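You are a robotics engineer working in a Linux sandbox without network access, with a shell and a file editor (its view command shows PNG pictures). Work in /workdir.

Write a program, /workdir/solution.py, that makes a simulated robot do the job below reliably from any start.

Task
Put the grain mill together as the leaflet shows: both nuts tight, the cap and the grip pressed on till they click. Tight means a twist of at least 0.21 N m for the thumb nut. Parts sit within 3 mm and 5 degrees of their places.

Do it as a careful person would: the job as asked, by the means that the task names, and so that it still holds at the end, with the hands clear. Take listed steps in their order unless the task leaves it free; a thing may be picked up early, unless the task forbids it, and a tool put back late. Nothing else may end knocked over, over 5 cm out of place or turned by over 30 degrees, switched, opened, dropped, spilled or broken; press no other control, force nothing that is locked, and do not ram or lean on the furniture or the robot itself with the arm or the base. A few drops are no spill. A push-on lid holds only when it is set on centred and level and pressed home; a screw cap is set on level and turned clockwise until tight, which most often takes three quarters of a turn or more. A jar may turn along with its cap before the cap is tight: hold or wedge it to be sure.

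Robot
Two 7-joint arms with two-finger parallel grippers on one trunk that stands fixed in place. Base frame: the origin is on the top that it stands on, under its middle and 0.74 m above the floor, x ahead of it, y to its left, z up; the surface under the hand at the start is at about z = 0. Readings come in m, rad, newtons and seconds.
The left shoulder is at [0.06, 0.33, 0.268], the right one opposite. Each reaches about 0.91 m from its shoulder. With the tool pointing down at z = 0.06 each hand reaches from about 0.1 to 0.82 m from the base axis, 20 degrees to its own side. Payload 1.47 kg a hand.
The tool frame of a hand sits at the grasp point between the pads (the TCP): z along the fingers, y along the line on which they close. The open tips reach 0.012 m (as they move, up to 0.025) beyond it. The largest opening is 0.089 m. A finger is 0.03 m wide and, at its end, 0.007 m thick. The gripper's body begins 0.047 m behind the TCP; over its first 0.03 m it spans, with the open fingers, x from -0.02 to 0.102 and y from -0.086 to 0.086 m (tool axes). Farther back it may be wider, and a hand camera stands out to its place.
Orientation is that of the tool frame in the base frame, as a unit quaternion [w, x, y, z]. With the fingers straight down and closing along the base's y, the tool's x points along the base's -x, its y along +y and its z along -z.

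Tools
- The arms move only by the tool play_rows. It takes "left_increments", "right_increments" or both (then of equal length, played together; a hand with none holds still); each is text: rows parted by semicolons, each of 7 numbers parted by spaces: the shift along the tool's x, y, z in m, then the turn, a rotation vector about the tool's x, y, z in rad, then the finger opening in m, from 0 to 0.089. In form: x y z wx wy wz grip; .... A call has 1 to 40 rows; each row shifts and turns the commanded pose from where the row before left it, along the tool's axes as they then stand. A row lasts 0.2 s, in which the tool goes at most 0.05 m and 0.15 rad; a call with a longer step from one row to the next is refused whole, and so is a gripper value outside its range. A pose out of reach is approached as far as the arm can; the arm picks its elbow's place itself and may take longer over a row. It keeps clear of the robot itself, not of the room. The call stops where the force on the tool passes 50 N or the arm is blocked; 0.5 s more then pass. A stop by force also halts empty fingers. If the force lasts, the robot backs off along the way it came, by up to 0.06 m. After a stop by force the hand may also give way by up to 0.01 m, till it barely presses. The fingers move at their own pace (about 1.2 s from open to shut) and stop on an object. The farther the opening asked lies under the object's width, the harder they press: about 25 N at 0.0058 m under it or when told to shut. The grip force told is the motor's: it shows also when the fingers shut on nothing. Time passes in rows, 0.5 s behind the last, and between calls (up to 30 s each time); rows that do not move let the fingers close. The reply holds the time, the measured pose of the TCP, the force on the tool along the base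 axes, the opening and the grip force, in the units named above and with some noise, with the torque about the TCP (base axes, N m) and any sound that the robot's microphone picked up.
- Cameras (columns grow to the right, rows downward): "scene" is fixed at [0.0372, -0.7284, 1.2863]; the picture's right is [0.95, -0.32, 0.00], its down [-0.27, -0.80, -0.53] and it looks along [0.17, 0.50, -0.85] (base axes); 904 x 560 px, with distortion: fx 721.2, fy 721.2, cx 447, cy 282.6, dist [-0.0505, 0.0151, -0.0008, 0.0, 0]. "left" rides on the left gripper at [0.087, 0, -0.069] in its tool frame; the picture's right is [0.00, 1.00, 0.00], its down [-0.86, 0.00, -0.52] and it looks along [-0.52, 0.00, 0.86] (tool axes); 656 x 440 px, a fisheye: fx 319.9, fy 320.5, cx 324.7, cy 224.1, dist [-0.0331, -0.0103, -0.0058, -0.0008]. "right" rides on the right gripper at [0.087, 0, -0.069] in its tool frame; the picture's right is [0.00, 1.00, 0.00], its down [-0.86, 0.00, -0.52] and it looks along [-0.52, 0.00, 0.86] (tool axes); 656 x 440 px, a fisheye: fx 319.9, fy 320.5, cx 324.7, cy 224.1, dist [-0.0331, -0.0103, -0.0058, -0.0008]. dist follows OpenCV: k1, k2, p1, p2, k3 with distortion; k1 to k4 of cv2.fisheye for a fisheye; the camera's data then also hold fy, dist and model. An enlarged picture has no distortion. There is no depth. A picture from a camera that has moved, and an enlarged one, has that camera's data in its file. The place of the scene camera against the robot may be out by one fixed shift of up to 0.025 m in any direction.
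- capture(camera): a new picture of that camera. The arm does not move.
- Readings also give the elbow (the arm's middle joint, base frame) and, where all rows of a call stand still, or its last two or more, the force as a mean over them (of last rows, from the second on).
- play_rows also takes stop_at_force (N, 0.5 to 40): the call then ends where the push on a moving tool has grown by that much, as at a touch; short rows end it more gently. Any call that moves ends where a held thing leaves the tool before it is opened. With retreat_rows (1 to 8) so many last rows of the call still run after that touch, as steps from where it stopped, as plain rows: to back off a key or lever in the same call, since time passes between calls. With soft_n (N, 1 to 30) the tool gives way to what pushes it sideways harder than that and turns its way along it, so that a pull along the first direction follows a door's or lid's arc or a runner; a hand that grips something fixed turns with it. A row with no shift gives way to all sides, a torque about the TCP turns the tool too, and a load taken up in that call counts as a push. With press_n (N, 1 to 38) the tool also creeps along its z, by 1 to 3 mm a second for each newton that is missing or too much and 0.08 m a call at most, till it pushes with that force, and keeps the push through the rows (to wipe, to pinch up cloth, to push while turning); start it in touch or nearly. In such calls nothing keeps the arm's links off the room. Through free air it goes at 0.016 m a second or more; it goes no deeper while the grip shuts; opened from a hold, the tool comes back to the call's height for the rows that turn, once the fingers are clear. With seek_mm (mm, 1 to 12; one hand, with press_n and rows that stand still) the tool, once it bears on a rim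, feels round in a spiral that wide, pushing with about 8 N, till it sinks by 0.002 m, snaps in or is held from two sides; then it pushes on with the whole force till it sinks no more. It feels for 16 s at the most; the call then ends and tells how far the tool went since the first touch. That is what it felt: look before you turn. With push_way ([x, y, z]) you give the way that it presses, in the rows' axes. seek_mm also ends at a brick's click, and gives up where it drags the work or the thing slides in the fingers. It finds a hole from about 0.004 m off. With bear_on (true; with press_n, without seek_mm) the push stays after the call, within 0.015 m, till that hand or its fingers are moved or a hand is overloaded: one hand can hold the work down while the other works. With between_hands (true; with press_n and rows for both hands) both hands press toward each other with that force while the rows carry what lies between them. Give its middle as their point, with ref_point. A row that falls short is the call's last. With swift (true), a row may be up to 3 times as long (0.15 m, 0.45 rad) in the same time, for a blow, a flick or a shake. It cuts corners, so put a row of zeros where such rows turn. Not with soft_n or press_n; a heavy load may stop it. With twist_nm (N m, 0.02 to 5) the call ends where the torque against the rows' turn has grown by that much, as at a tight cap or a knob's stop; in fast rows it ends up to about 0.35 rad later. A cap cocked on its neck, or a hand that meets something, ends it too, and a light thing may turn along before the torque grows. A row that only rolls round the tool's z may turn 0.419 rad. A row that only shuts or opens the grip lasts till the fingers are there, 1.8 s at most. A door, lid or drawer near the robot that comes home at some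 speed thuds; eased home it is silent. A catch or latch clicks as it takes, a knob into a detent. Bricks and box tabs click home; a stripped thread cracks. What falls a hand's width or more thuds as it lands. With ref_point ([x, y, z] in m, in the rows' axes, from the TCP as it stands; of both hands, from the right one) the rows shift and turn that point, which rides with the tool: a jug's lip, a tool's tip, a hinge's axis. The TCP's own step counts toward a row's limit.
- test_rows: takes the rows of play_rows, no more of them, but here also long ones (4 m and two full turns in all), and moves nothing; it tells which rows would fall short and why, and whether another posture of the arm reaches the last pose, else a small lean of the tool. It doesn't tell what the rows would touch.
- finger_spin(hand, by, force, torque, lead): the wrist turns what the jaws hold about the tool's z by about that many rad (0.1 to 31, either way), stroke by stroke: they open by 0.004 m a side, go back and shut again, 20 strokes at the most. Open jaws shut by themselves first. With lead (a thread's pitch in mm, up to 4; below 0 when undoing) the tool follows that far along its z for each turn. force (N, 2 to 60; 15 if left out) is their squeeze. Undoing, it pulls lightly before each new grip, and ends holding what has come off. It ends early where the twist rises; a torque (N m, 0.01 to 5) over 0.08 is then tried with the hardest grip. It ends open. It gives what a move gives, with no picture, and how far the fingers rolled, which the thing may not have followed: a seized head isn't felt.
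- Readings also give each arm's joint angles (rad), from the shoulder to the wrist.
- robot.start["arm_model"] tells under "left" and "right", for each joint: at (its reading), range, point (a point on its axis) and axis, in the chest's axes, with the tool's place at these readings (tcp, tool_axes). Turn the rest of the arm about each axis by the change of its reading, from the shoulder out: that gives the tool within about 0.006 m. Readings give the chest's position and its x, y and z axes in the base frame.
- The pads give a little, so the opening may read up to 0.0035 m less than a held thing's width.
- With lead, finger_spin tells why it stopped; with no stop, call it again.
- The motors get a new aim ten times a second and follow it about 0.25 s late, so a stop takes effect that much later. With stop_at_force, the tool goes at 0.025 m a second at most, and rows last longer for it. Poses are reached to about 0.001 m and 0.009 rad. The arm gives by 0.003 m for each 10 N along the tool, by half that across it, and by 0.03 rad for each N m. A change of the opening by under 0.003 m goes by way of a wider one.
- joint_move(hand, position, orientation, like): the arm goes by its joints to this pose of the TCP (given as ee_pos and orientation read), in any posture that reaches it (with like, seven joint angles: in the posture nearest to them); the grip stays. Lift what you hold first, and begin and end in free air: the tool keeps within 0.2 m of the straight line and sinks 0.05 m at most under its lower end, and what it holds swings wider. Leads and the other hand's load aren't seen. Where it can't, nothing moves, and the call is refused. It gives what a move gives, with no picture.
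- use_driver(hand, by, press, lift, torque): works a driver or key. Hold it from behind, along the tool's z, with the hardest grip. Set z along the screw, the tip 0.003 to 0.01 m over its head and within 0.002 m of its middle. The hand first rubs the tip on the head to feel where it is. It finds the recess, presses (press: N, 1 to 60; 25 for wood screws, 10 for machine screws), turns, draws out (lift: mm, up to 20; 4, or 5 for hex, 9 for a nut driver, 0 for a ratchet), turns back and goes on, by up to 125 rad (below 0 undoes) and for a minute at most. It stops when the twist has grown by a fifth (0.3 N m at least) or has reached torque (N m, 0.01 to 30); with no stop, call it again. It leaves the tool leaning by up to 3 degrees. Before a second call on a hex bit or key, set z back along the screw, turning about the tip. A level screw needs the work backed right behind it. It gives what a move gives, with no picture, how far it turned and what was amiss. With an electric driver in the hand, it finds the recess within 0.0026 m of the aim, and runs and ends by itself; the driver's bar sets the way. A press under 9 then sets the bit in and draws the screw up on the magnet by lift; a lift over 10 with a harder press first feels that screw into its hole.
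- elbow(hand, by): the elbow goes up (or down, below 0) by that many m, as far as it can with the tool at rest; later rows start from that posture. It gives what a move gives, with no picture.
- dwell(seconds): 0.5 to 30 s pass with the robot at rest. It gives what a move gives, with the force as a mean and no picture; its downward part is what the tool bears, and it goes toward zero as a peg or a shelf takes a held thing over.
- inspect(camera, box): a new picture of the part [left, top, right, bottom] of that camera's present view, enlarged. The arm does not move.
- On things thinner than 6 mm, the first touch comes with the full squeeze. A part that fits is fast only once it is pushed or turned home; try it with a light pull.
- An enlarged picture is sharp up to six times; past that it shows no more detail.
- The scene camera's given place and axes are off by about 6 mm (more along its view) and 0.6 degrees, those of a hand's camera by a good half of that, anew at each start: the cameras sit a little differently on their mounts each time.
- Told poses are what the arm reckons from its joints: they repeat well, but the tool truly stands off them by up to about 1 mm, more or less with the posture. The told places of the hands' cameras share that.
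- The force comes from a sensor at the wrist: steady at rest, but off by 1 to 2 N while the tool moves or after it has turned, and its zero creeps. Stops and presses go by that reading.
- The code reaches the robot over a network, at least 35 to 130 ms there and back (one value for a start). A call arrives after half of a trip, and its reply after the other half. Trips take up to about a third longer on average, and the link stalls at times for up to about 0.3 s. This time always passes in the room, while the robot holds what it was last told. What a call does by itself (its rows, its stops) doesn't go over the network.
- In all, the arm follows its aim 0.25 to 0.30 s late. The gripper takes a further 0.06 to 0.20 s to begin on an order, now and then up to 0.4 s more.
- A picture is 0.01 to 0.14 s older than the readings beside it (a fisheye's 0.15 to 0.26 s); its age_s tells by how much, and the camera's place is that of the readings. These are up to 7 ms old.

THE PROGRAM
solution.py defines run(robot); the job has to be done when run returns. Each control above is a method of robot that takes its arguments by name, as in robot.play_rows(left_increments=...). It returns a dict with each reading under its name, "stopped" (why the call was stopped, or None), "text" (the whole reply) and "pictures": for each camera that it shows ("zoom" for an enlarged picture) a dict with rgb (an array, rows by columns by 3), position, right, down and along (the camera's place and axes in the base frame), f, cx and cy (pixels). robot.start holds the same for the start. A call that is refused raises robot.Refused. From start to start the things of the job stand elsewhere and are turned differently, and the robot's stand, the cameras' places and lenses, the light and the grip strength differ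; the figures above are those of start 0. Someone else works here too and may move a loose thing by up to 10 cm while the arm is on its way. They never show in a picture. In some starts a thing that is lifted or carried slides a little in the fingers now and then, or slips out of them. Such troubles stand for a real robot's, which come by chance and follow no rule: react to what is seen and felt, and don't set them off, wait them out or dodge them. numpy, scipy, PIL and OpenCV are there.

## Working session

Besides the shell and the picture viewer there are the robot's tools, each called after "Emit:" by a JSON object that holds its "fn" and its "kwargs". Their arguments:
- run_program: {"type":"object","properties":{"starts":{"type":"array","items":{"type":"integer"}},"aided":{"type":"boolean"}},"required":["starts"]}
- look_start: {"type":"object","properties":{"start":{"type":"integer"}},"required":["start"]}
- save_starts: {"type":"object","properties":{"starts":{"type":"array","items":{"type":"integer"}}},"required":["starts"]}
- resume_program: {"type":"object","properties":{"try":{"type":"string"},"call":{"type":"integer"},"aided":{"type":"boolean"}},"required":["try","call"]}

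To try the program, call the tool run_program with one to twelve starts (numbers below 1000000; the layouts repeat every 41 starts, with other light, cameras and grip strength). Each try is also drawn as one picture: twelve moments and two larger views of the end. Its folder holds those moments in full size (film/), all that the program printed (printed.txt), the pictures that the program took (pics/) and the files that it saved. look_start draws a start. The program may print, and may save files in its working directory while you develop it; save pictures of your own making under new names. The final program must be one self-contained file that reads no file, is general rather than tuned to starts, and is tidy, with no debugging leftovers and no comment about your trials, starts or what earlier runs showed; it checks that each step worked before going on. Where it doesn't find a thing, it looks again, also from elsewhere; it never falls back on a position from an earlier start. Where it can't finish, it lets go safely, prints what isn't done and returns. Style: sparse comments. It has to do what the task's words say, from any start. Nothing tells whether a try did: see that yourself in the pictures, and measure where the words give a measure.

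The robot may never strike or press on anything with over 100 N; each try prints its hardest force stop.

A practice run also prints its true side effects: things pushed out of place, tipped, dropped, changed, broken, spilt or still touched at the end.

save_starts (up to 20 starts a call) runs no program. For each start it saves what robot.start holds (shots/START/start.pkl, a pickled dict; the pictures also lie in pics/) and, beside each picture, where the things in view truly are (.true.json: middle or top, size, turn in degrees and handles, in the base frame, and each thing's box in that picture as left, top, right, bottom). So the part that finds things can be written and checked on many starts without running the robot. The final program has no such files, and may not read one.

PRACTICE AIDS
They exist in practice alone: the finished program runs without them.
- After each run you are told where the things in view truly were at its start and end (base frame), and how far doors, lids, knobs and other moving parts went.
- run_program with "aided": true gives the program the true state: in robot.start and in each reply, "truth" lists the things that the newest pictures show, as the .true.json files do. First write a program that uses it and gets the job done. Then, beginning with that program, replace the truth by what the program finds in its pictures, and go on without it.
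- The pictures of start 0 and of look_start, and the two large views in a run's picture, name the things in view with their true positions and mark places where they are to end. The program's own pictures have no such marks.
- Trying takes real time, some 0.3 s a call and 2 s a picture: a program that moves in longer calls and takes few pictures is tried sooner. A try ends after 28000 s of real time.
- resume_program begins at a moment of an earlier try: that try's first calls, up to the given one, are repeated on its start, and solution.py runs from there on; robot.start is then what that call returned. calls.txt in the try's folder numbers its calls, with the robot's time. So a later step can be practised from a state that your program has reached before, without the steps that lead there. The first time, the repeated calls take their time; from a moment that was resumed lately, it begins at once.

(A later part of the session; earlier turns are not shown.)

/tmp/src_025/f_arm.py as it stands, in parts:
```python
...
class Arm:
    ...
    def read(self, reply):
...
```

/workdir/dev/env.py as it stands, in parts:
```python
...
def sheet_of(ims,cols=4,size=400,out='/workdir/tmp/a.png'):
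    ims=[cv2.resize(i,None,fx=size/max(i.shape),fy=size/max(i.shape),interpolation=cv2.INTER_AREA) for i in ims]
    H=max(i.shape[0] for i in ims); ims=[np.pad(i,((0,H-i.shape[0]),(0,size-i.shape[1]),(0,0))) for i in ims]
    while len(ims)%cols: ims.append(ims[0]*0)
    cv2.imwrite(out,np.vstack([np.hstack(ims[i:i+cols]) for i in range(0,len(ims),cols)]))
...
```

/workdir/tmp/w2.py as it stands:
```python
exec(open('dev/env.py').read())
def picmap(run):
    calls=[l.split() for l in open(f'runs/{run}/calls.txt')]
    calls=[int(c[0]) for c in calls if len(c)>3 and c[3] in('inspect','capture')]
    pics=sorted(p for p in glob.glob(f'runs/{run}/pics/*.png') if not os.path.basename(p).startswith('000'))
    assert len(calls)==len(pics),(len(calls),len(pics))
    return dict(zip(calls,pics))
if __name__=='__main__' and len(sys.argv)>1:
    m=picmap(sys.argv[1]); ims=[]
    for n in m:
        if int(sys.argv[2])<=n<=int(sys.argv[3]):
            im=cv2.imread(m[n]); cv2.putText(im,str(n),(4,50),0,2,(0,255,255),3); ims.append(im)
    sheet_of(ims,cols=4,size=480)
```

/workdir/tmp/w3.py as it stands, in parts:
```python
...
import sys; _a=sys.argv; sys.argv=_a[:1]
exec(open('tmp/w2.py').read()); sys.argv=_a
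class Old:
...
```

Emit:
{"fn": "run_program", "kwargs": {"starts": [30,31,32,33,34,35,36,37,38,39,40], "aided": false}}

```text
start 30: the program ran to its end; ended at 1781 s after 996 calls; force stops 0; side effects: none; picture: runs/031_start30/film.png
truly, at the start (base frame, m): meal drawer middle [0.569, 0.227, 0.019], turned -73.0 degrees; bearing bush middle [0.19, 0.289, 0.012], turned -131.0 degrees; bed stone middle [0.212, 0.195, 0.009], turned -114.0 degrees; spindle middle [0.343, -0.237, 0.09], turned -92.0 degrees; runner stone middle [0.038, 0.151, 0.01], turned 164.0 degrees; feed worm middle [0.166, 0.086, 0.011], turned -144.0 degrees; stone case middle [0.336, 0.361, 0.027], turned -90.0 degrees; grain hopper middle [0.5, 0.425, 0.023], turned 14.0 degrees; bridge bar middle [0.4, -0.324, 0.026], turned -92.0 degrees; pillar middle [0.34, -0.322, 0.053], turned -92.0 degrees; pillar middle [0.337, -0.397, 0.053], turned -92.0 degrees; crank middle [0.185, -0.095, 0.015], turned 82.0 degrees; thumb nut middle [0.548, -0.026, 0.008], turned -11.0 degrees; thumb nut middle [0.455, -0.04, 0.008], turned -59.0 degrees; spindle cap middle [0.416, 0.019, 0.008], turned -104.0 degrees; crank grip middle [0.163, -0.206, 0.025], turned -79.0 degrees
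truly, at the end (base frame, m): meal drawer middle [0.292, -0.016, 0.027], turned -90.0 degrees; bearing bush middle [0.308, -0.014, 0.062], turned -78.0 degrees; bed stone middle [0.308, -0.014, 0.071], turned -90.0 degrees; spindle middle [0.308, -0.015, 0.13], turned 1.0 degrees; runner stone middle [0.308, -0.014, 0.091], turned -179.0 degrees; feed worm middle [0.308, -0.014, 0.112], turned 1.0 degrees; stone case middle [0.308, -0.016, 0.089], turned 90.0 degrees; grain hopper middle [0.308, -0.016, 0.131], turned -32.0 degrees; bridge bar middle [0.308, -0.015, 0.166], turned -90.0 degrees; pillar middle [0.308, -0.087, 0.115], turned -154.0 degrees; crank middle [0.309, -0.053, 0.193], turned -89.0 degrees; thumb nut middle [0.308, -0.087, 0.179], turned -21.0 degrees; thumb nut middle [0.308, 0.057, 0.179], turned -64.0 degrees; spindle cap middle [0.308, -0.015, 0.208], turned 82.0 degrees; crank grip middle [0.309, -0.091, 0.221], turned 86.0 degrees

start 31: the program ran to its end; ended at 1810 s after 985 calls; force stops 0; side effects: none; picture: runs/031_start31/film.png
truly, at the start (base frame, m): meal drawer middle [0.417, 0.235, 0.019], turned -77.0 degrees; bearing bush middle [0.191, 0.419, 0.012], turned 101.0 degrees; bed stone middle [0.204, 0.227, 0.009], turned -118.0 degrees; spindle middle [0.392, -0.219, 0.09], turned -105.0 degrees; runner stone middle [0.112, 0.194, 0.01], turned 101.0 degrees; feed worm middle [0.153, 0.092, 0.011], turned -1.0 degrees; stone case middle [0.404, 0.434, 0.027], turned -131.0 degrees; grain hopper middle [0.488, 0.052, 0.023], turned -91.0 degrees; bridge bar middle [0.428, -0.317, 0.026], turned -105.0 degrees; pillar middle [0.37, -0.301, 0.053], turned -105.0 degrees; pillar middle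 [0.351, -0.374, 0.053], turned -105.0 degrees; crank middle [0.153, -0.272, 0.015], turned 85.0 degrees; thumb nut middle [0.403, -0.057, 0.008], turned 123.0 degrees; thumb nut middle [0.335, -0.11, 0.008], turned -84.0 degrees; spindle cap middle [0.128, -0.16, 0.008], turned -130.0 degrees; crank grip middle [0.18, -0.106, 0.025], turned 146.0 degrees
truly, at the end (base frame, m): meal drawer middle [0.292, 0.034, 0.027], turned -90.0 degrees; bearing bush middle [0.308, 0.035, 0.062], turned 167.0 degrees; bed stone middle [0.308, 0.035, 0.071], turned -90.0 degrees; spindle middle [0.308, 0.035, 0.13], turned 0.0 degrees; runner stone middle [0.308, 0.036, 0.091], turned -180.0 degrees; feed worm middle [0.308, 0.036, 0.112], turned -180.0 degrees; stone case middle [0.308, 0.036, 0.089], turned -90.0 degrees; grain hopper middle [0.308, 0.036, 0.131], turned -122.0 degrees; bridge bar middle [0.308, 0.035, 0.166], turned -90.0 degrees; pillar middle [0.309, 0.107, 0.115], turned -3.0 degrees; pillar middle [0.309, -0.037, 0.115], turned 178.0 degrees; crank middle [0.308, -0.003, 0.193], turned -90.0 degrees; thumb nut middle [0.308, -0.037, 0.179], turned 146.0 degrees; thumb nut middle [0.308, 0.107, 0.179], turned 131.0 degrees; spindle cap middle [0.308, 0.035, 0.208], turned 31.0 degrees; crank grip middle [0.308, -0.041, 0.221], turned 50.0 degrees

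start 32: the program ran to its end; ended at 1218 s after 708 calls; force stops 0; side effects: none; picture: runs/031_start32/film.png
truly, at the start (base frame, m): meal drawer middle [0.549, 0.087, 0.019], turned 25.0 degrees; bearing bush middle [0.468, -0.117, 0.012], turned 91.0 degrees; bed stone middle [0.185, 0.23, 0.009], turned 85.0 degrees; spindle middle [0.372, -0.283, 0.09], turned -83.0 degrees; runner stone middle [0.327, 0.173, 0.01], turned 56.0 degrees; feed worm middle [0.444, -0.191, 0.011], turned 25.0 degrees; stone case middle [0.258, 0.368, 0.027], turned 176.0 degrees; grain hopper middle [0.621, 0.289, 0.023], turned -62.0 degrees; bridge bar middle [0.442, -0.36, 0.026], turned -83.0 degrees; pillar middle [0.382, -0.367, 0.053], turned -83.0 degrees; pillar middle [0.391, -0.442, 0.053], turned -83.0 degrees; crank middle [0.195, -0.065, 0.015], turned -92.0 degrees; thumb nut middle [0.501, -0.068, 0.008], turned 152.0 degrees; thumb nut middle [0.522, -0.256, 0.008], turned 31.0 degrees; spindle cap middle [0.154, -0.215, 0.008], turned -173.0 degrees; crank grip middle [0.533, -0.43, 0.025], turned 177.0 degrees
truly, at the end (base frame, m): meal drawer middle [0.342, -0.066, 0.027], turned -90.0 degrees; bearing bush middle [0.358, -0.065, 0.062], turned 94.0 degrees; bed stone middle [0.358, -0.066, 0.071], turned 90.0 degrees; spindle middle [0.359, -0.065, 0.13], turned -88.0 degrees; runner stone middle [0.359, -0.065, 0.091], turned -178.0 degrees; feed worm middle [0.359, -0.064, 0.112], turned 92.0 degrees; stone case middle [0.358, -0.064, 0.089], turned -90.0 degrees; grain hopper middle [0.357, -0.064, 0.131], turned -109.0 degrees; bridge bar middle [0.358, -0.066, 0.166], turned 90.0 degrees; pillar middle [0.358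, 0.007, 0.115], turned 15.0 degrees; pillar middle [0.358, -0.137, 0.115], turned -152.0 degrees; crank middle [0.359, -0.103, 0.193], turned -88.0 degrees; thumb nut middle [0.358, -0.137, 0.179], turned 137.0 degrees; thumb nut middle [0.358, 0.007, 0.179], turned 35.0 degrees; spindle cap middle [0.358, -0.065, 0.208], turned 114.0 degrees; crank grip middle [0.361, -0.142, 0.221], turned -143.0 degrees

start 33: the program ran to its end; ended at 1286 s after 731 calls; force stops 0; side effects: none; picture: runs/031_start33/film.png
truly, at the start (base frame, m): meal drawer middle [0.533, 0.163, 0.019], turned -10.0 degrees; bearing bush middle [0.206, 0.352, 0.012], turned -154.0 degrees; bed stone middle [0.274, 0.144, 0.009], turned -67.0 degrees; spindle middle [0.382, -0.184, 0.09], turned -86.0 degrees; runner stone middle [0.149, 0.232, 0.01], turned 46.0 degrees; feed worm middle [0.21, -0.076, 0.011], turned -122.0 degrees; stone case middle [0.378, 0.385, 0.027], turned -84.0 degrees; grain hopper middle [0.59, 0.42, 0.023], turned 133.0 degrees; bridge bar middle [0.448, -0.265, 0.026], turned -86.0 degrees; pillar middle [0.388, -0.269, 0.053], turned -86.0 degrees; pillar middle [0.394, -0.344, 0.053], turned -86.0 degrees; crank middle [0.164, -0.417, 0.015], turned -100.0 degrees; thumb nut middle [0.518, -0.273, 0.008], turned 41.0 degrees; thumb nut middle [0.148, -0.249, 0.008], turned 117.0 degrees; spindle cap middle [0.52, -0.432, 0.008], turned 128.0 degrees; crank grip middle [0.254, -0.337, 0.025], turned 11.0 degrees
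truly, at the end (base frame, m): meal drawer middle [0.342, -0.016, 0.027], turned -90.0 degrees; bearing bush middle [0.358, -0.015, 0.062], turned -56.0 degrees; bed stone middle [0.358, -0.015, 0.071], turned -90.0 degrees; runner stone middle [0.359, -0.014, 0.091], turned -90.0 degrees; feed worm middle [0.358, -0.014, 0.112], turned 89.0 degrees; stone case middle [0.357, -0.015, 0.089], turned 90.0 degrees; grain hopper middle [0.358, -0.016, 0.131], turned 91.0 degrees; bridge bar middle [0.358, -0.014, 0.166], turned -90.0 degrees; pillar middle [0.358, -0.086, 0.115], turned -180.0 degrees; crank middle [0.358, -0.053, 0.193], turned -91.0 degrees; thumb nut middle [0.358, 0.057, 0.179], turned 54.0 degrees; thumb nut middle [0.358, -0.087, 0.179], turned 101.0 degrees; spindle cap middle [0.358, -0.015, 0.208], turned -108.0 degrees; crank grip middle [0.357, -0.091, 0.221], turned -7.0 degrees

start 34: the program ran to its end; ended at 1426 s after 706 calls; force stops 0; side effects: none; picture: runs/031_start34/film.png
truly, at the start (base frame, m): meal drawer middle [0.669, 0.22, 0.019], turned 27.0 degrees; bearing bush middle [0.132, -0.031, 0.012], turned 38.0 degrees; bed stone middle [0.175, 0.074, 0.009], turned -91.0 degrees; spindle middle [0.408, -0.07, 0.09], turned -90.0 degrees; runner stone middle [0.433, 0.404, 0.01], turned 174.0 degrees; feed worm middle [0.489, 0.506, 0.011], turned 58.0 degrees; stone case middle [0.184, 0.52, 0.027], turned 30.0 degrees; grain hopper middle [0.61, 0.479, 0.023], turned -144.0 degrees; bridge bar middle [0.468, -0.155, 0.026], turned -90.0 degrees; pillar middle [0.408, -0.155, 0.053], turned -90.0 degrees; pillar middle [0.408, -0.23, 0.053], turned -90.0 degrees; crank middle [0.531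, 0.257, 0.015], turned 46.0 degrees; thumb nut middle [0.444, 0.308, 0.008], turned 162.0 degrees; thumb nut middle [0.474, 0.079, 0.008], turned -64.0 degrees; spindle cap middle [0.104, 0.067, 0.008], turned -49.0 degrees; crank grip middle [0.352, -0.337, 0.025], turned 106.0 degrees
truly, at the end (base frame, m): meal drawer middle [0.342, 0.135, 0.027], turned -90.0 degrees; stone case middle [0.357, 0.134, 0.089], turned 90.0 degrees; grain hopper middle [0.357, 0.134, 0.131], turned 127.0 degrees; bridge bar middle [0.375, 0.56, 0.006], turned -140.0 degrees; pillar middle [0.315, -0.135, 0.017], turned -135.0 degrees; pillar middle [0.446, -0.349, 0.045], turned -109.0 degrees; crank middle [0.531, 0.257, 0.015], turned 46.0 degrees; thumb nut middle [0.444, 0.308, 0.008], turned 162.0 degrees; thumb nut middle [0.474, 0.079, 0.008], turned -64.0 degrees; spindle cap middle [0.104, 0.067, 0.008], turned -49.0 degrees; crank grip middle [0.352, -0.337, 0.025], turned 106.0 degrees
Stopped (pillar: the fingers did not close on it). Not fitted: pillar, pillar, bridge bar, thumb nut, thumb nut, crank, spindle cap, crank grip

start 35: the program ran to its end; ended at 1444 s after 845 calls; force stops 0; side effects: none; picture: runs/031_start35/film.png
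truly, at the start (base frame, m): meal drawer middle [0.656, 0.194, 0.019], turned 80.0 degrees; bearing bush middle [0.186, 0.439, 0.012], turned -146.0 degrees; bed stone middle [0.224, 0.35, 0.009], turned -41.0 degrees; spindle middle [0.381, -0.169, 0.09], turned -87.0 degrees; runner stone middle [0.313, 0.482, 0.01], turned -16.0 degrees; feed worm middle [0.208, 0.221, 0.011], turned 64.0 degrees; stone case middle [0.377, 0.265, 0.027], turned -63.0 degrees; grain hopper middle [0.494, 0.497, 0.023], turned -137.0 degrees; bridge bar middle [0.446, -0.251, 0.026], turned -87.0 degrees; pillar middle [0.386, -0.254, 0.053], turned -87.0 degrees; pillar middle [0.391, -0.329, 0.053], turned -87.0 degrees; crank middle [0.259, -0.325, 0.017], turned -145.0 degrees; thumb nut middle [0.522, -0.063, 0.008], turned -101.0 degrees; thumb nut middle [0.136, -0.17, 0.008], turned -140.0 degrees; spindle cap middle [0.166, -0.04, 0.008], turned 147.0 degrees; crank grip middle [0.186, -0.096, 0.025], turned 9.0 degrees
truly, at the end (base frame, m): meal drawer middle [0.342, 0.035, 0.027], turned -90.0 degrees; bearing bush middle [0.358, 0.035, 0.062], turned -56.0 degrees; bed stone middle [0.359, 0.035, 0.071], turned -90.0 degrees; spindle middle [0.358, 0.036, 0.13], turned 0.0 degrees; runner stone middle [0.358, 0.036, 0.091], turned 0.0 degrees; feed worm middle [0.358, 0.035, 0.112], turned 0.0 degrees; stone case middle [0.357, 0.036, 0.089], turned 90.0 degrees; grain hopper middle [0.357, 0.036, 0.131], turned 150.0 degrees; bridge bar middle [0.359, 0.036, 0.166], turned -90.0 degrees; pillar middle [0.359, 0.107, 0.115], turned -16.0 degrees; pillar middle [0.357, -0.037, 0.115], turned -1.0 degrees; crank middle [0.358, -0.002, 0.193], turned -90.0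 degrees; thumb nut middle [0.358, -0.037, 0.179], turned -126.0 degrees; thumb nut middle [0.358, 0.107, 0.179], turned 123.0 degrees; spindle cap middle [0.358, 0.036, 0.208], turned 134.0 degrees; crank grip middle [0.358, -0.041, 0.221], turned -80.0 degrees

start 36: the program ran to its end; ended at 1224 s after 738 calls; force stops 0; side effects: none; picture: runs/031_start36/film.png
truly, at the start (base frame, m): meal drawer middle [0.535, -0.032, 0.019], turned 84.0 degrees; bearing bush middle [0.357, 0.025, 0.012], turned -178.0 degrees; bed stone middle [0.163, 0.092, 0.009], turned -175.0 degrees; spindle middle [0.35, -0.328, 0.09], turned -88.0 degrees; runner stone middle [0.152, 0.219, 0.01], turned 140.0 degrees; feed worm middle [0.487, -0.133, 0.011], turned 86.0 degrees; stone case middle [0.409, 0.093, 0.027], turned 0.0 degrees; grain hopper middle [0.509, 0.226, 0.023], turned -15.0 degrees; bridge bar middle [0.413, -0.411, 0.026], turned -88.0 degrees; pillar middle [0.353, -0.413, 0.053], turned -88.0 degrees; pillar middle [0.356, -0.488, 0.053], turned -88.0 degrees; crank middle [0.162, -0.07, 0.015], turned -32.0 degrees; thumb nut middle [0.254, 0.029, 0.008], turned -162.0 degrees; thumb nut middle [0.215, -0.574, 0.008], turned 87.0 degrees; spindle cap middle [0.157, -0.188, 0.008], turned 129.0 degrees; crank grip middle [0.035, -0.217, 0.025], turned -154.0 degrees
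truly, at the end (base frame, m): meal drawer middle [0.292, -0.115, 0.027], turned -90.0 degrees; bearing bush middle [0.308, -0.114, 0.062], turned -105.0 degrees; bed stone middle [0.308, -0.115, 0.071], turned -90.0 degrees; spindle middle [0.308, -0.114, 0.13], turned -90.0 degrees; runner stone middle [0.308, -0.114, 0.091], turned -180.0 degrees; feed worm middle [0.308, -0.114, 0.112], turned 0.0 degrees; stone case middle [0.308, -0.115, 0.089], turned -90.0 degrees; grain hopper middle [0.308, -0.115, 0.131], turned -94.0 degrees; bridge bar middle [0.308, -0.114, 0.166], turned 90.0 degrees; pillar middle [0.308, -0.042, 0.115], turned 13.0 degrees; pillar middle [0.309, -0.187, 0.115], turned -150.0 degrees; crank middle [0.308, -0.153, 0.193], turned -90.0 degrees; thumb nut middle [0.308, -0.187, 0.179], turned 113.0 degrees; thumb nut middle [0.308, -0.043, 0.179], turned 161.0 degrees; spindle cap middle [0.308, -0.115, 0.208], turned -53.0 degrees; crank grip middle [0.308, -0.191, 0.221], turned 58.0 degrees

start 37: the program ran to its end; ended at 1292 s after 721 calls; force stops 0; side effects: none; picture: runs/031_start37/film.png
truly, at the start (base frame, m): meal drawer middle [0.552, 0.336, 0.019], turned -72.0 degrees; bearing bush middle [0.236, -0.002, 0.012], turned 78.0 degrees; bed stone middle [0.32, 0.325, 0.009], turned 96.0 degrees; spindle middle [0.454, -0.096, 0.09], turned -97.0 degrees; runner stone middle [0.293, 0.464, 0.01], turned -59.0 degrees; feed worm middle [0.425, 0.361, 0.011], turned -87.0 degrees; stone case middle [0.266, 0.62, 0.027], turned -7.0 degrees; grain hopper middle [0.443, 0.553, 0.023], turned 9.0 degrees; bridge bar middle [0.503, -0.187, 0.026], turned -97.0 degrees; pillar middle [0.443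, -0.18, 0.053], turned -97.0 degrees; pillar middle [0.434, -0.254, 0.053], turned -97.0 degrees; crank middle [0.245, -0.27, 0.015], turned -91.0 degrees; thumb nut middle [0.171, -0.208, 0.008], turned 92.0 degrees; thumb nut middle [0.222, -0.059, 0.008], turned 155.0 degrees; spindle cap middle [0.195, 0.098, 0.008], turned -54.0 degrees; crank grip middle [0.292, -0.057, 0.025], turned 136.0 degrees
truly, at the end (base frame, m): meal drawer middle [0.342, 0.135, 0.027], turned -90.0 degrees; bed stone middle [0.359, 0.136, 0.071], turned 90.0 degrees; spindle middle [0.359, 0.136, 0.13], turned -1.0 degrees; runner stone middle [0.359, 0.136, 0.091], turned -91.0 degrees; feed worm middle [0.359, 0.135, 0.112], turned -91.0 degrees; stone case middle [0.357, 0.136, 0.089], turned 90.0 degrees; grain hopper middle [0.357, 0.136, 0.131], turned -39.0 degrees; bridge bar middle [0.358, 0.136, 0.166], turned -90.0 degrees; pillar middle [0.358, 0.063, 0.115], turned -16.0 degrees; crank middle [0.358, 0.098, 0.193], turned -91.0 degrees; thumb nut middle [0.358, 0.063, 0.179], turned -60.0 degrees; thumb nut middle [0.358, 0.207, 0.179], turned 120.0 degrees; spindle cap middle [0.359, 0.136, 0.208], turned 46.0 degrees; crank grip middle [0.357, 0.059, 0.221], turned 150.0 degrees

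start 38: the program ran to its end; ended at 2476 s after 1377 calls; force stops 0; side effects: none; picture: runs/031_start38/film.png
truly, at the start (base frame, m): meal drawer middle [0.598, 0.278, 0.019], turned -47.0 degrees; bearing bush middle [0.322, -0.027, 0.012], turned 32.0 degrees; bed stone middle [0.545, 0.423, 0.009], turned -9.0 degrees; spindle middle [0.456, -0.061, 0.09], turned -88.0 degrees; runner stone middle [0.154, 0.44, 0.01], turned 130.0 degrees; feed worm middle [0.463, 0.12, 0.011], turned 122.0 degrees; stone case middle [0.384, 0.46, 0.027], turned -120.0 degrees; grain hopper middle [0.563, 0.606, 0.023], turned -31.0 degrees; bridge bar middle [0.518, -0.145, 0.026], turned -88.0 degrees; pillar middle [0.458, -0.146, 0.053], turned -88.0 degrees; pillar middle [0.46, -0.221, 0.053], turned -88.0 degrees; crank middle [0.199, 0.171, 0.015], turned 37.0 degrees; thumb nut middle [0.251, -0.107, 0.008], turned 12.0 degrees; thumb nut middle [0.278, -0.161, 0.008], turned -124.0 degrees; spindle cap middle [0.205, -0.136, 0.008], turned -19.0 degrees; crank grip middle [0.1, -0.125, 0.025], turned 117.0 degrees
truly, at the end (base frame, m): meal drawer middle [0.342, 0.136, 0.027], turned -90.0 degrees; spindle middle [0.359, 0.136, 0.13], turned 0.0 degrees; runner stone middle [0.359, 0.135, 0.091], turned 90.0 degrees; feed worm middle [0.359, 0.136, 0.112], turned 90.0 degrees; stone case middle [0.358, 0.135, 0.089], turned -90.0 degrees; grain hopper middle [0.358, 0.134, 0.131], turned -126.0 degrees; bridge bar middle [0.358, 0.136, 0.166], turned -90.0 degrees; pillar middle [0.358, 0.063, 0.115], turned -14.0 degrees; thumb nut middle [0.358, 0.063, 0.18], turned -106.0 degrees; thumb nut middle [0.358, 0.207, 0.179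], turned -82.0 degrees; spindle cap middle [0.205, -0.136, 0.008], turned -19.0 degrees; crank grip middle [0.1, -0.125, 0.025], turned 117.0 degrees
Stopped (thumb nut: it does not get tight). Not fitted: thumb nut, crank, spindle cap, crank grip

start 39: the program ran to its end; ended at 1170 s after 696 calls; force stops 0; side effects: none; picture: runs/031_start39/film.png
truly, at the start (base frame, m): meal drawer middle [0.535, 0.092, 0.019], turned -92.0 degrees; bearing bush middle [0.485, 0.313, 0.012], turned -6.0 degrees; bed stone middle [0.503, 0.194, 0.009], turned -173.0 degrees; spindle middle [0.439, -0.197, 0.09], turned -93.0 degrees; runner stone middle [0.18, 0.205, 0.01], turned 90.0 degrees; feed worm middle [0.328, 0.27, 0.011], turned -95.0 degrees; stone case middle [0.357, 0.413, 0.027], turned -111.0 degrees; grain hopper middle [0.588, 0.4, 0.023], turned 98.0 degrees; bridge bar middle [0.495, -0.285, 0.026], turned -93.0 degrees; pillar middle [0.435, -0.282, 0.053], turned -93.0 degrees; pillar middle [0.432, -0.357, 0.053], turned -93.0 degrees; crank middle [0.524, -0.046, 0.015], turned 111.0 degrees; thumb nut middle [0.202, -0.089, 0.008], turned 77.0 degrees; thumb nut middle [0.456, -0.075, 0.008], turned -45.0 degrees; spindle cap middle [0.227, -0.315, 0.008], turned -85.0 degrees; crank grip middle [0.287, -0.41, 0.025], turned -63.0 degrees
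truly, at the end (base frame, m): meal drawer middle [0.342, 0.035, 0.027], turned -90.0 degrees; spindle middle [0.358, 0.036, 0.13], turned 2.0 degrees; runner stone middle [0.358, 0.036, 0.091], turned 2.0 degrees; feed worm middle [0.357, 0.036, 0.112], turned 92.0 degrees; stone case middle [0.358, 0.035, 0.089], turned 90.0 degrees; grain hopper middle [0.358, 0.034, 0.131], turned 51.0 degrees; bridge bar middle [0.358, 0.036, 0.166], turned -90.0 degrees; pillar middle [0.359, 0.107, 0.115], turned -16.0 degrees; pillar middle [0.357, -0.037, 0.115], turned 0.0 degrees; crank middle [0.359, -0.002, 0.193], turned -88.0 degrees; thumb nut middle [0.358, 0.107, 0.179], turned 90.0 degrees; thumb nut middle [0.358, -0.037, 0.179], turned -22.0 degrees; spindle cap middle [0.358, 0.035, 0.208], turned -51.0 degrees; crank grip middle [0.361, -0.041, 0.221], turned 1.0 degrees

start 40: the program ran to its end; ended at 1794 s after 1566 calls; force stops 0; side effects: none; picture: runs/031_start40/film.png
truly, at the start (base frame, m): meal drawer middle [0.52, 0.105, 0.019], turned 92.0 degrees; bearing bush middle [0.181, -0.116, 0.012], turned -23.0 degrees; bed stone middle [0.227, 0.064, 0.009], turned -9.0 degrees; spindle middle [0.336, -0.291, 0.09], turned -91.0 degrees; runner stone middle [0.128, -0.008, 0.01], turned -85.0 degrees; feed worm middle [0.555, -0.049, 0.011], turned -139.0 degrees; stone case middle [0.333, 0.301, 0.027], turned -1.0 degrees; grain hopper middle [0.589, 0.265, 0.023], turned 17.0 degrees; bridge bar middle [0.395, -0.377, 0.026], turned -91.0 degrees; pillar middle [0.335, -0.376, 0.053], turned -91.0 degrees; pillar middle [0.334, -0.451, 0.053], turned -91.0 degrees; crank middle [0.1, -0.457, 0.015], turned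 -161.0 degrees; thumb nut middle [0.499, -0.029, 0.008], turned -177.0 degrees; thumb nut middle [0.52, -0.103, 0.008], turned -4.0 degrees; spindle cap middle [0.472, -0.306, 0.008], turned 53.0 degrees; crank grip middle [0.477, -0.209, 0.025], turned 161.0 degrees
truly, at the end (base frame, m): meal drawer middle [0.342, -0.065, 0.027], turned -90.0 degrees; spindle middle [0.359, -0.066, 0.13], turned -90.0 degrees; runner stone middle [0.359, -0.066, 0.091], turned 180.0 degrees; feed worm middle [0.359, -0.066, 0.112], turned 89.0 degrees; stone case middle [0.358, -0.064, 0.089], turned 90.0 degrees; grain hopper middle [0.418, 0.027, 0.057], turned -97.0 degrees; bridge bar middle [0.395, -0.377, 0.026], turned -91.0 degrees; pillar middle [0.335, -0.376, 0.053], turned -91.0 degrees; pillar middle [0.334, -0.451, 0.053], turned -91.0 degrees; crank middle [0.1, -0.457, 0.015], turned -161.0 degrees; thumb nut middle [0.499, -0.029, 0.008], turned -177.0 degrees; thumb nut middle [0.52, -0.103, 0.008], turned -4.0 degrees; spindle cap middle [0.472, -0.306, 0.008], turned 53.0 degrees; crank grip middle [0.477, -0.209, 0.025], turned 161.0 degrees; peg board middle [0.335, -0.376, 0.017], turned -91.0 degrees
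Stopped (grain hopper: it was not found). Not fitted: grain hopper, pillar, pillar, bridge bar, thumb nut, thumb nut, crank, spindle cap, crank grip
```

```bash
cd /workdir && cp solution.py /tmp/solution_031.py && rm -rf /tmp/src_031 && cp -r src /tmp/src_031; cat > tmp/c1.py <<'EOF'
import sys
L=[l.split() for l in open(f'runs/{sys.argv[1]}/calls.txt') if l[0].isdigit()]
p=0;o=[]
for n,t,_,k,*r in L:
    if int(sys.argv[2])<=int(n)<=int(sys.argv[3]): o.append(f'[{n}]' if k in('inspect','capture') else 'T' if k=='test_rows' else 'J' if k=='joint_move' else f'{float(t)-p:.1f}'+''.join(r))
    p=float(t)
print(' '.join(o))
EOF
python tmp/c1.py 031_start34 330 706; echo; python tmp/c1.py 031_start38 440 1000; echo; python tmp/c1.py 031_start40 300 440
```

```text
1.5 0.9 [332] J T [335] 2.1 [337] 3.1 1.4 3.3 J T [343] [344] 7.5 [346] [347] 2.4 8.7 1.2 1.7 [352] 1.3 1.9 [355] J [357] J [359] J [361] 5.1 0.9 J [365] [366] J T [369] 1.6 [371] 3.1 1.5 2.1 1.7 1.7 [377] 1.3 1.9 [380] J T [383] 2.0 [385] 3.1 1.5 3.2 1.3 1.2 2.6 J J J [395] [396] J [398] [399] [400] [401] [402] [403] [404] [405] [406] J [408] J [410] J [412] J J J [416] J J J T [421] 2.8 [423] 3.3 1.5 3.1 J T [429] 2.2 5.2 1.3 1.7 1.1 2.3 J T [438] 2.7 [440] 3.1 1.3 3.1 J T [446] 3.1 5.3 1.3 1.8 1.1 2.4 J J J T 2.8 1.9 8.1 1.7 1.3 2.7 1.8 J J J [467] [468] J [470] [471] [472] [473] [474] [475] [476] [477] J [479] J [481] J J J [485] J J J T [490] 1.9 1.7 J J J T [497] 2.1 [499] 3.1 1.3 3.3 J J T [506] 2.1 5.3 1.3 1.7 1.0 2.3 J J T 1.5 1.8 2.8 1.7 1.3 2.5 2.1 J J J [526] [527] J T 2.0 2.1 2.7 1.7 1.3 2.4 1.9 J [538] [539] J J J T 2.1 1.9 2.9 1.7 1.3 2.3 1.9 J J J [554] [555] J J J T 2.1 1.9 2.9 1.7 1.6 2.3 1.9 J J J [570] [571] J T 2.1 1.9 2.7 1.7 1.3 2.2 1.9 J [582] [583] J T 2.1 1.9 2.6 1.8 1.3 2.2 1.9 J [594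] [595] J J J T 2.1 1.9 2.5 2.6 1.2 2.3 1.9 J J J [610] [611] J T 2.1 1.9 5.3 1.7 1.3 2.3 2.1 J [622] J T 2.1 1.9 3.1 1.7 1.3 2.3 2.1 J [633] J J J T 2.1 1.9 5.2 1.7 1.3 2.2 2.1 J [646] J [648] [649] [650] [651] [652] [653] [654] [655] [656] [657] J [659] J J J [663] J [665] J T [668] 2.5 [670] 3.2 1.3 1.1 2.7 1.6 J [677] J J J T [682] 2.0 [684] 3.1 1.3 1.3 1.2 2.6 1.7 J J J [694] J T [697] 1.9 [699] 3.4 6.5 1.1 1.2 2.6 1.7 J

[440] [441] [442] [443] J [445] [446] [447] [448] J [450] J [452] J [454] J T [457] 2.1 [459] 3.1 1.4 3.4 J T [465] [466] 2.2 [468] [469] 2.7 8.5 1.3 1.6 [474] 1.2 1.9 [477] J J T [481] 1.9 [483] 3.1 1.4 3.2 J T [489] [490] 2.3 [492] [493] 2.1 8.8 1.1 1.6 [498] 1.0 1.7 [501] J T [504] 1.9 [506] 3.3 1.2 3.1 J T [512] [513] 2.2 [515] [516] 2.0 8.6 1.6 1.7 [521] 1.1 1.6 [524] J T [527] 1.9 [529] 3.1 1.5 3.1 J T [535] [536] [537] 1.4 [539] [540] 1.1 8.7 1.3 1.6 [545] 1.0 1.9 [548] J J J J T [554] 2.9 [556] 3.1 1.4 3.2 J T [562] [563] 2.7 [565] [566] 4.6 1.2 1.5 0.8 1.8 2.4 1.6 2.3 0.8 1.4 2.3 1.2 2.2 0.9 1.9 2.3 1.6 2.3 0.9 2.4 2.2 1.3 2.2 0.8 1.2 2.3 1.0 2.3 0.8 2.0 2.2 1.0 2.4 0.8 1.8 2.4 1.2 2.3 0.8 1.2 2.2 1.1 2.3 0.8 1.8 2.3 1.2 2.2 0.9 1.8 2.2 1.6 2.3 0.8 1.2 2.3 1.2 2.2 0.9 1.8 2.2 1.0 2.4 0.8 2.0 2.3 1.0 1.7 0.8 1.2 6.8 1.1 1.1 0.8 1.8 5.0 1.2 1.6 [645] 1.1 1.6 [648] J T [651] 2.2 [653] 3.3 2.2 2.3 1.3 2.3 1.8 J [661] [662] J [664] [665] [666] [667] [668] [669] [670] J [672] J J J [676] J [678] J T [681] 2.8 [683] 3.3 1.4 3.2 1.3 1.0 1.9 J J J [693] J [695] [696] [697] [698] [699] [700] [701] [702] [703] [704] [705] [706] J [708] J J J J [713] J [715] J T [718] 2.4 [720] 3.6 1.6 3.5 J T [726] [727] 3.3 [729] [730] 6.0 1.2 1.4 0.9 1.4 2.2 1.8 2.2 1.0 1.2 2.3 1.2 2.2 0.9 1.8 2.2 1.1 2.2 0.8 1.8 2.2 1.6 2.3 0.8 1.2 2.3 1.0 2.2 0.9 1.4 2.2 1.3 2.2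 0.8 1.5 2.8 1.0 2.3 0.8 1.4 2.3 1.2 2.2 0.9 1.7 2.3 1.6 2.4 0.9 1.2 2.2 1.6 2.3 0.8 1.2 2.3 1.2 2.2 0.9 1.2 2.2 1.3 2.2 0.8 1.4 2.3 1.2 2.2 0.9 1.2 2.2 1.1 2.2 0.8 1.8 2.3 1.2 2.2 0.9 1.6 2.2 1.1 2.2 0.8 2.1 2.2 1.3 2.2 0.9 1.9 2.3 1.2 2.2 0.8 1.3 2.4 1.2 2.2 0.9 2.0 2.2 1.0 2.2 0.9 2.0 2.2 1.6 2.2 0.9 1.4 2.2 1.6 2.3 0.8 1.8 2.3 1.2 2.2 0.9 1.8 2.2 1.3 2.2 0.8 1.3 2.2 1.0 2.3 0.8 1.2 2.3 1.0 2.3 0.8 1.9 2.2 1.1 2.2 0.8 1.2 2.3 1.6 2.2 0.8 1.3 2.2 1.0 2.4 0.9 1.8 2.2 1.3 2.8 1.0 1.7 J J J T [890] 1.8 [892] 3.6 1.4 1.5 1.2 1.4 0.9 1.8 2.3 1.6 2.3 0.8 2.0 2.2 1.0 2.3 0.8 1.8 2.3 1.2 2.2 0.9 2.0 2.2 1.2 2.3 0.8 1.8 2.3 1.2 2.2 0.9 1.8 2.2 1.6 2.2 0.8 1.8 2.4 1.2 2.2 0.9 1.7 2.3 1.7 2.4 0.8 1.8 2.3 1.8 2.4 0.9 2.2 2.2 1.4 2.3 0.8 2.1 2.3 1.5 2.3 0.8 1.8 2.3 1.6 2.3 0.8 1.8 2.2 1.7 2.2 0.8 1.8 2.3 1.0 2.3 0.8 1.8 2.2 1.3 2.2 0.9 1.9 2.3 2.0 2.2 0.8 2.0 2.3 1.0 2.3 0.8 1.8 2.2 1.7 2.2 0.9 2.0 2.2 1.5 2.2 0.8 1.8 2.3 1.0 2.2 0.9 1.8 2.2

1.4 3.4 1.3 0.8 1.3 J J [307] [308] [309] J [311] J [313] J [315] J J J T [320] 2.9 [322] 3.0 1.7 3.2 J T [328] [329] 1.3 [331] [332] 2.8 8.9 1.2 1.6 [337] 2.2 1.6 [340] J J T [344] 2.1 [346] 4.1 1.4 3.4 J 1.2 1.8 J J [355] [356] [357] [358] [359] J [361] [362] [363] [364] [365] J J [368] [369] [370] [371] [372] J J [375] [376] [377] [378] [379] [380] [381] [382] J J [385] [386] [387] [388] [389] [390] J [392] [393] [394] [395] [396] [397] J J J [401] [402] [403] J [405] [406] [407] [408] [409] J [411] J J [414] [415] [416] [417] J [419] [420] [421] [422] [423] [424] J J [427] [428] [429] [430] J [432] [433] [434] J [436] [437] [438] [439] [440]
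```

```bash
cd /workdir && cat > tmp/c2.py <<'EOF'
import sys; _a=sys.argv; sys.argv=_a[:1]
exec(open('tmp/w2.py').read()); ims=[]
for spec in _a[2:]:
    run,ns=spec.split(':'); m=picmap('031_start'+run)
    for n in map(int,ns.split(',')):
        im=cv2.imread(m[n]); cv2.putText(im,f'{run}:{n}',(4,50),0,1.6,(0,255,255),3); ims.append(im)
sheet_of(ims,cols=5,size=390,out=_a[1])
EOF
python tmp/c2.py tmp/a.png 34:396,408,421,423,438,440,467,481,497,499,527,646,663,668,670,677,684,694,697,699 & python tmp/c2.py tmp/b.png 38:556,566,708,713,718,720,727,729,730,890,892 40:346,355,361,368 ; wait; python - <<'EOF'
import cv2,glob
print(sorted(glob.glob('/workdir/runs/031_start40/film/*')))
EOF
```

```text
['/workdir/runs/031_start40/film/00_0s.png', '/workdir/runs/031_start40/film/01_56s.png', '/workdir/runs/031_start40/film/02_103s.png', '/workdir/runs/031_start40/film/03_159s.png', '/workdir/runs/031_start40/film/04_264s.png', '/workdir/runs/031_start40/film/05_413s.png', '/workdir/runs/031_start40/film/06_638s.png', '/workdir/runs/031_start40/film/07_835s.png', '/workdir/runs/031_start40/film/08_1032s.png', '/workdir/runs/031_start40/film/09_1206s.png', '/workdir/runs/031_start40/film/10_1487s.png', '/workdir/runs/031_start40/film/11_1794s.png']
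```

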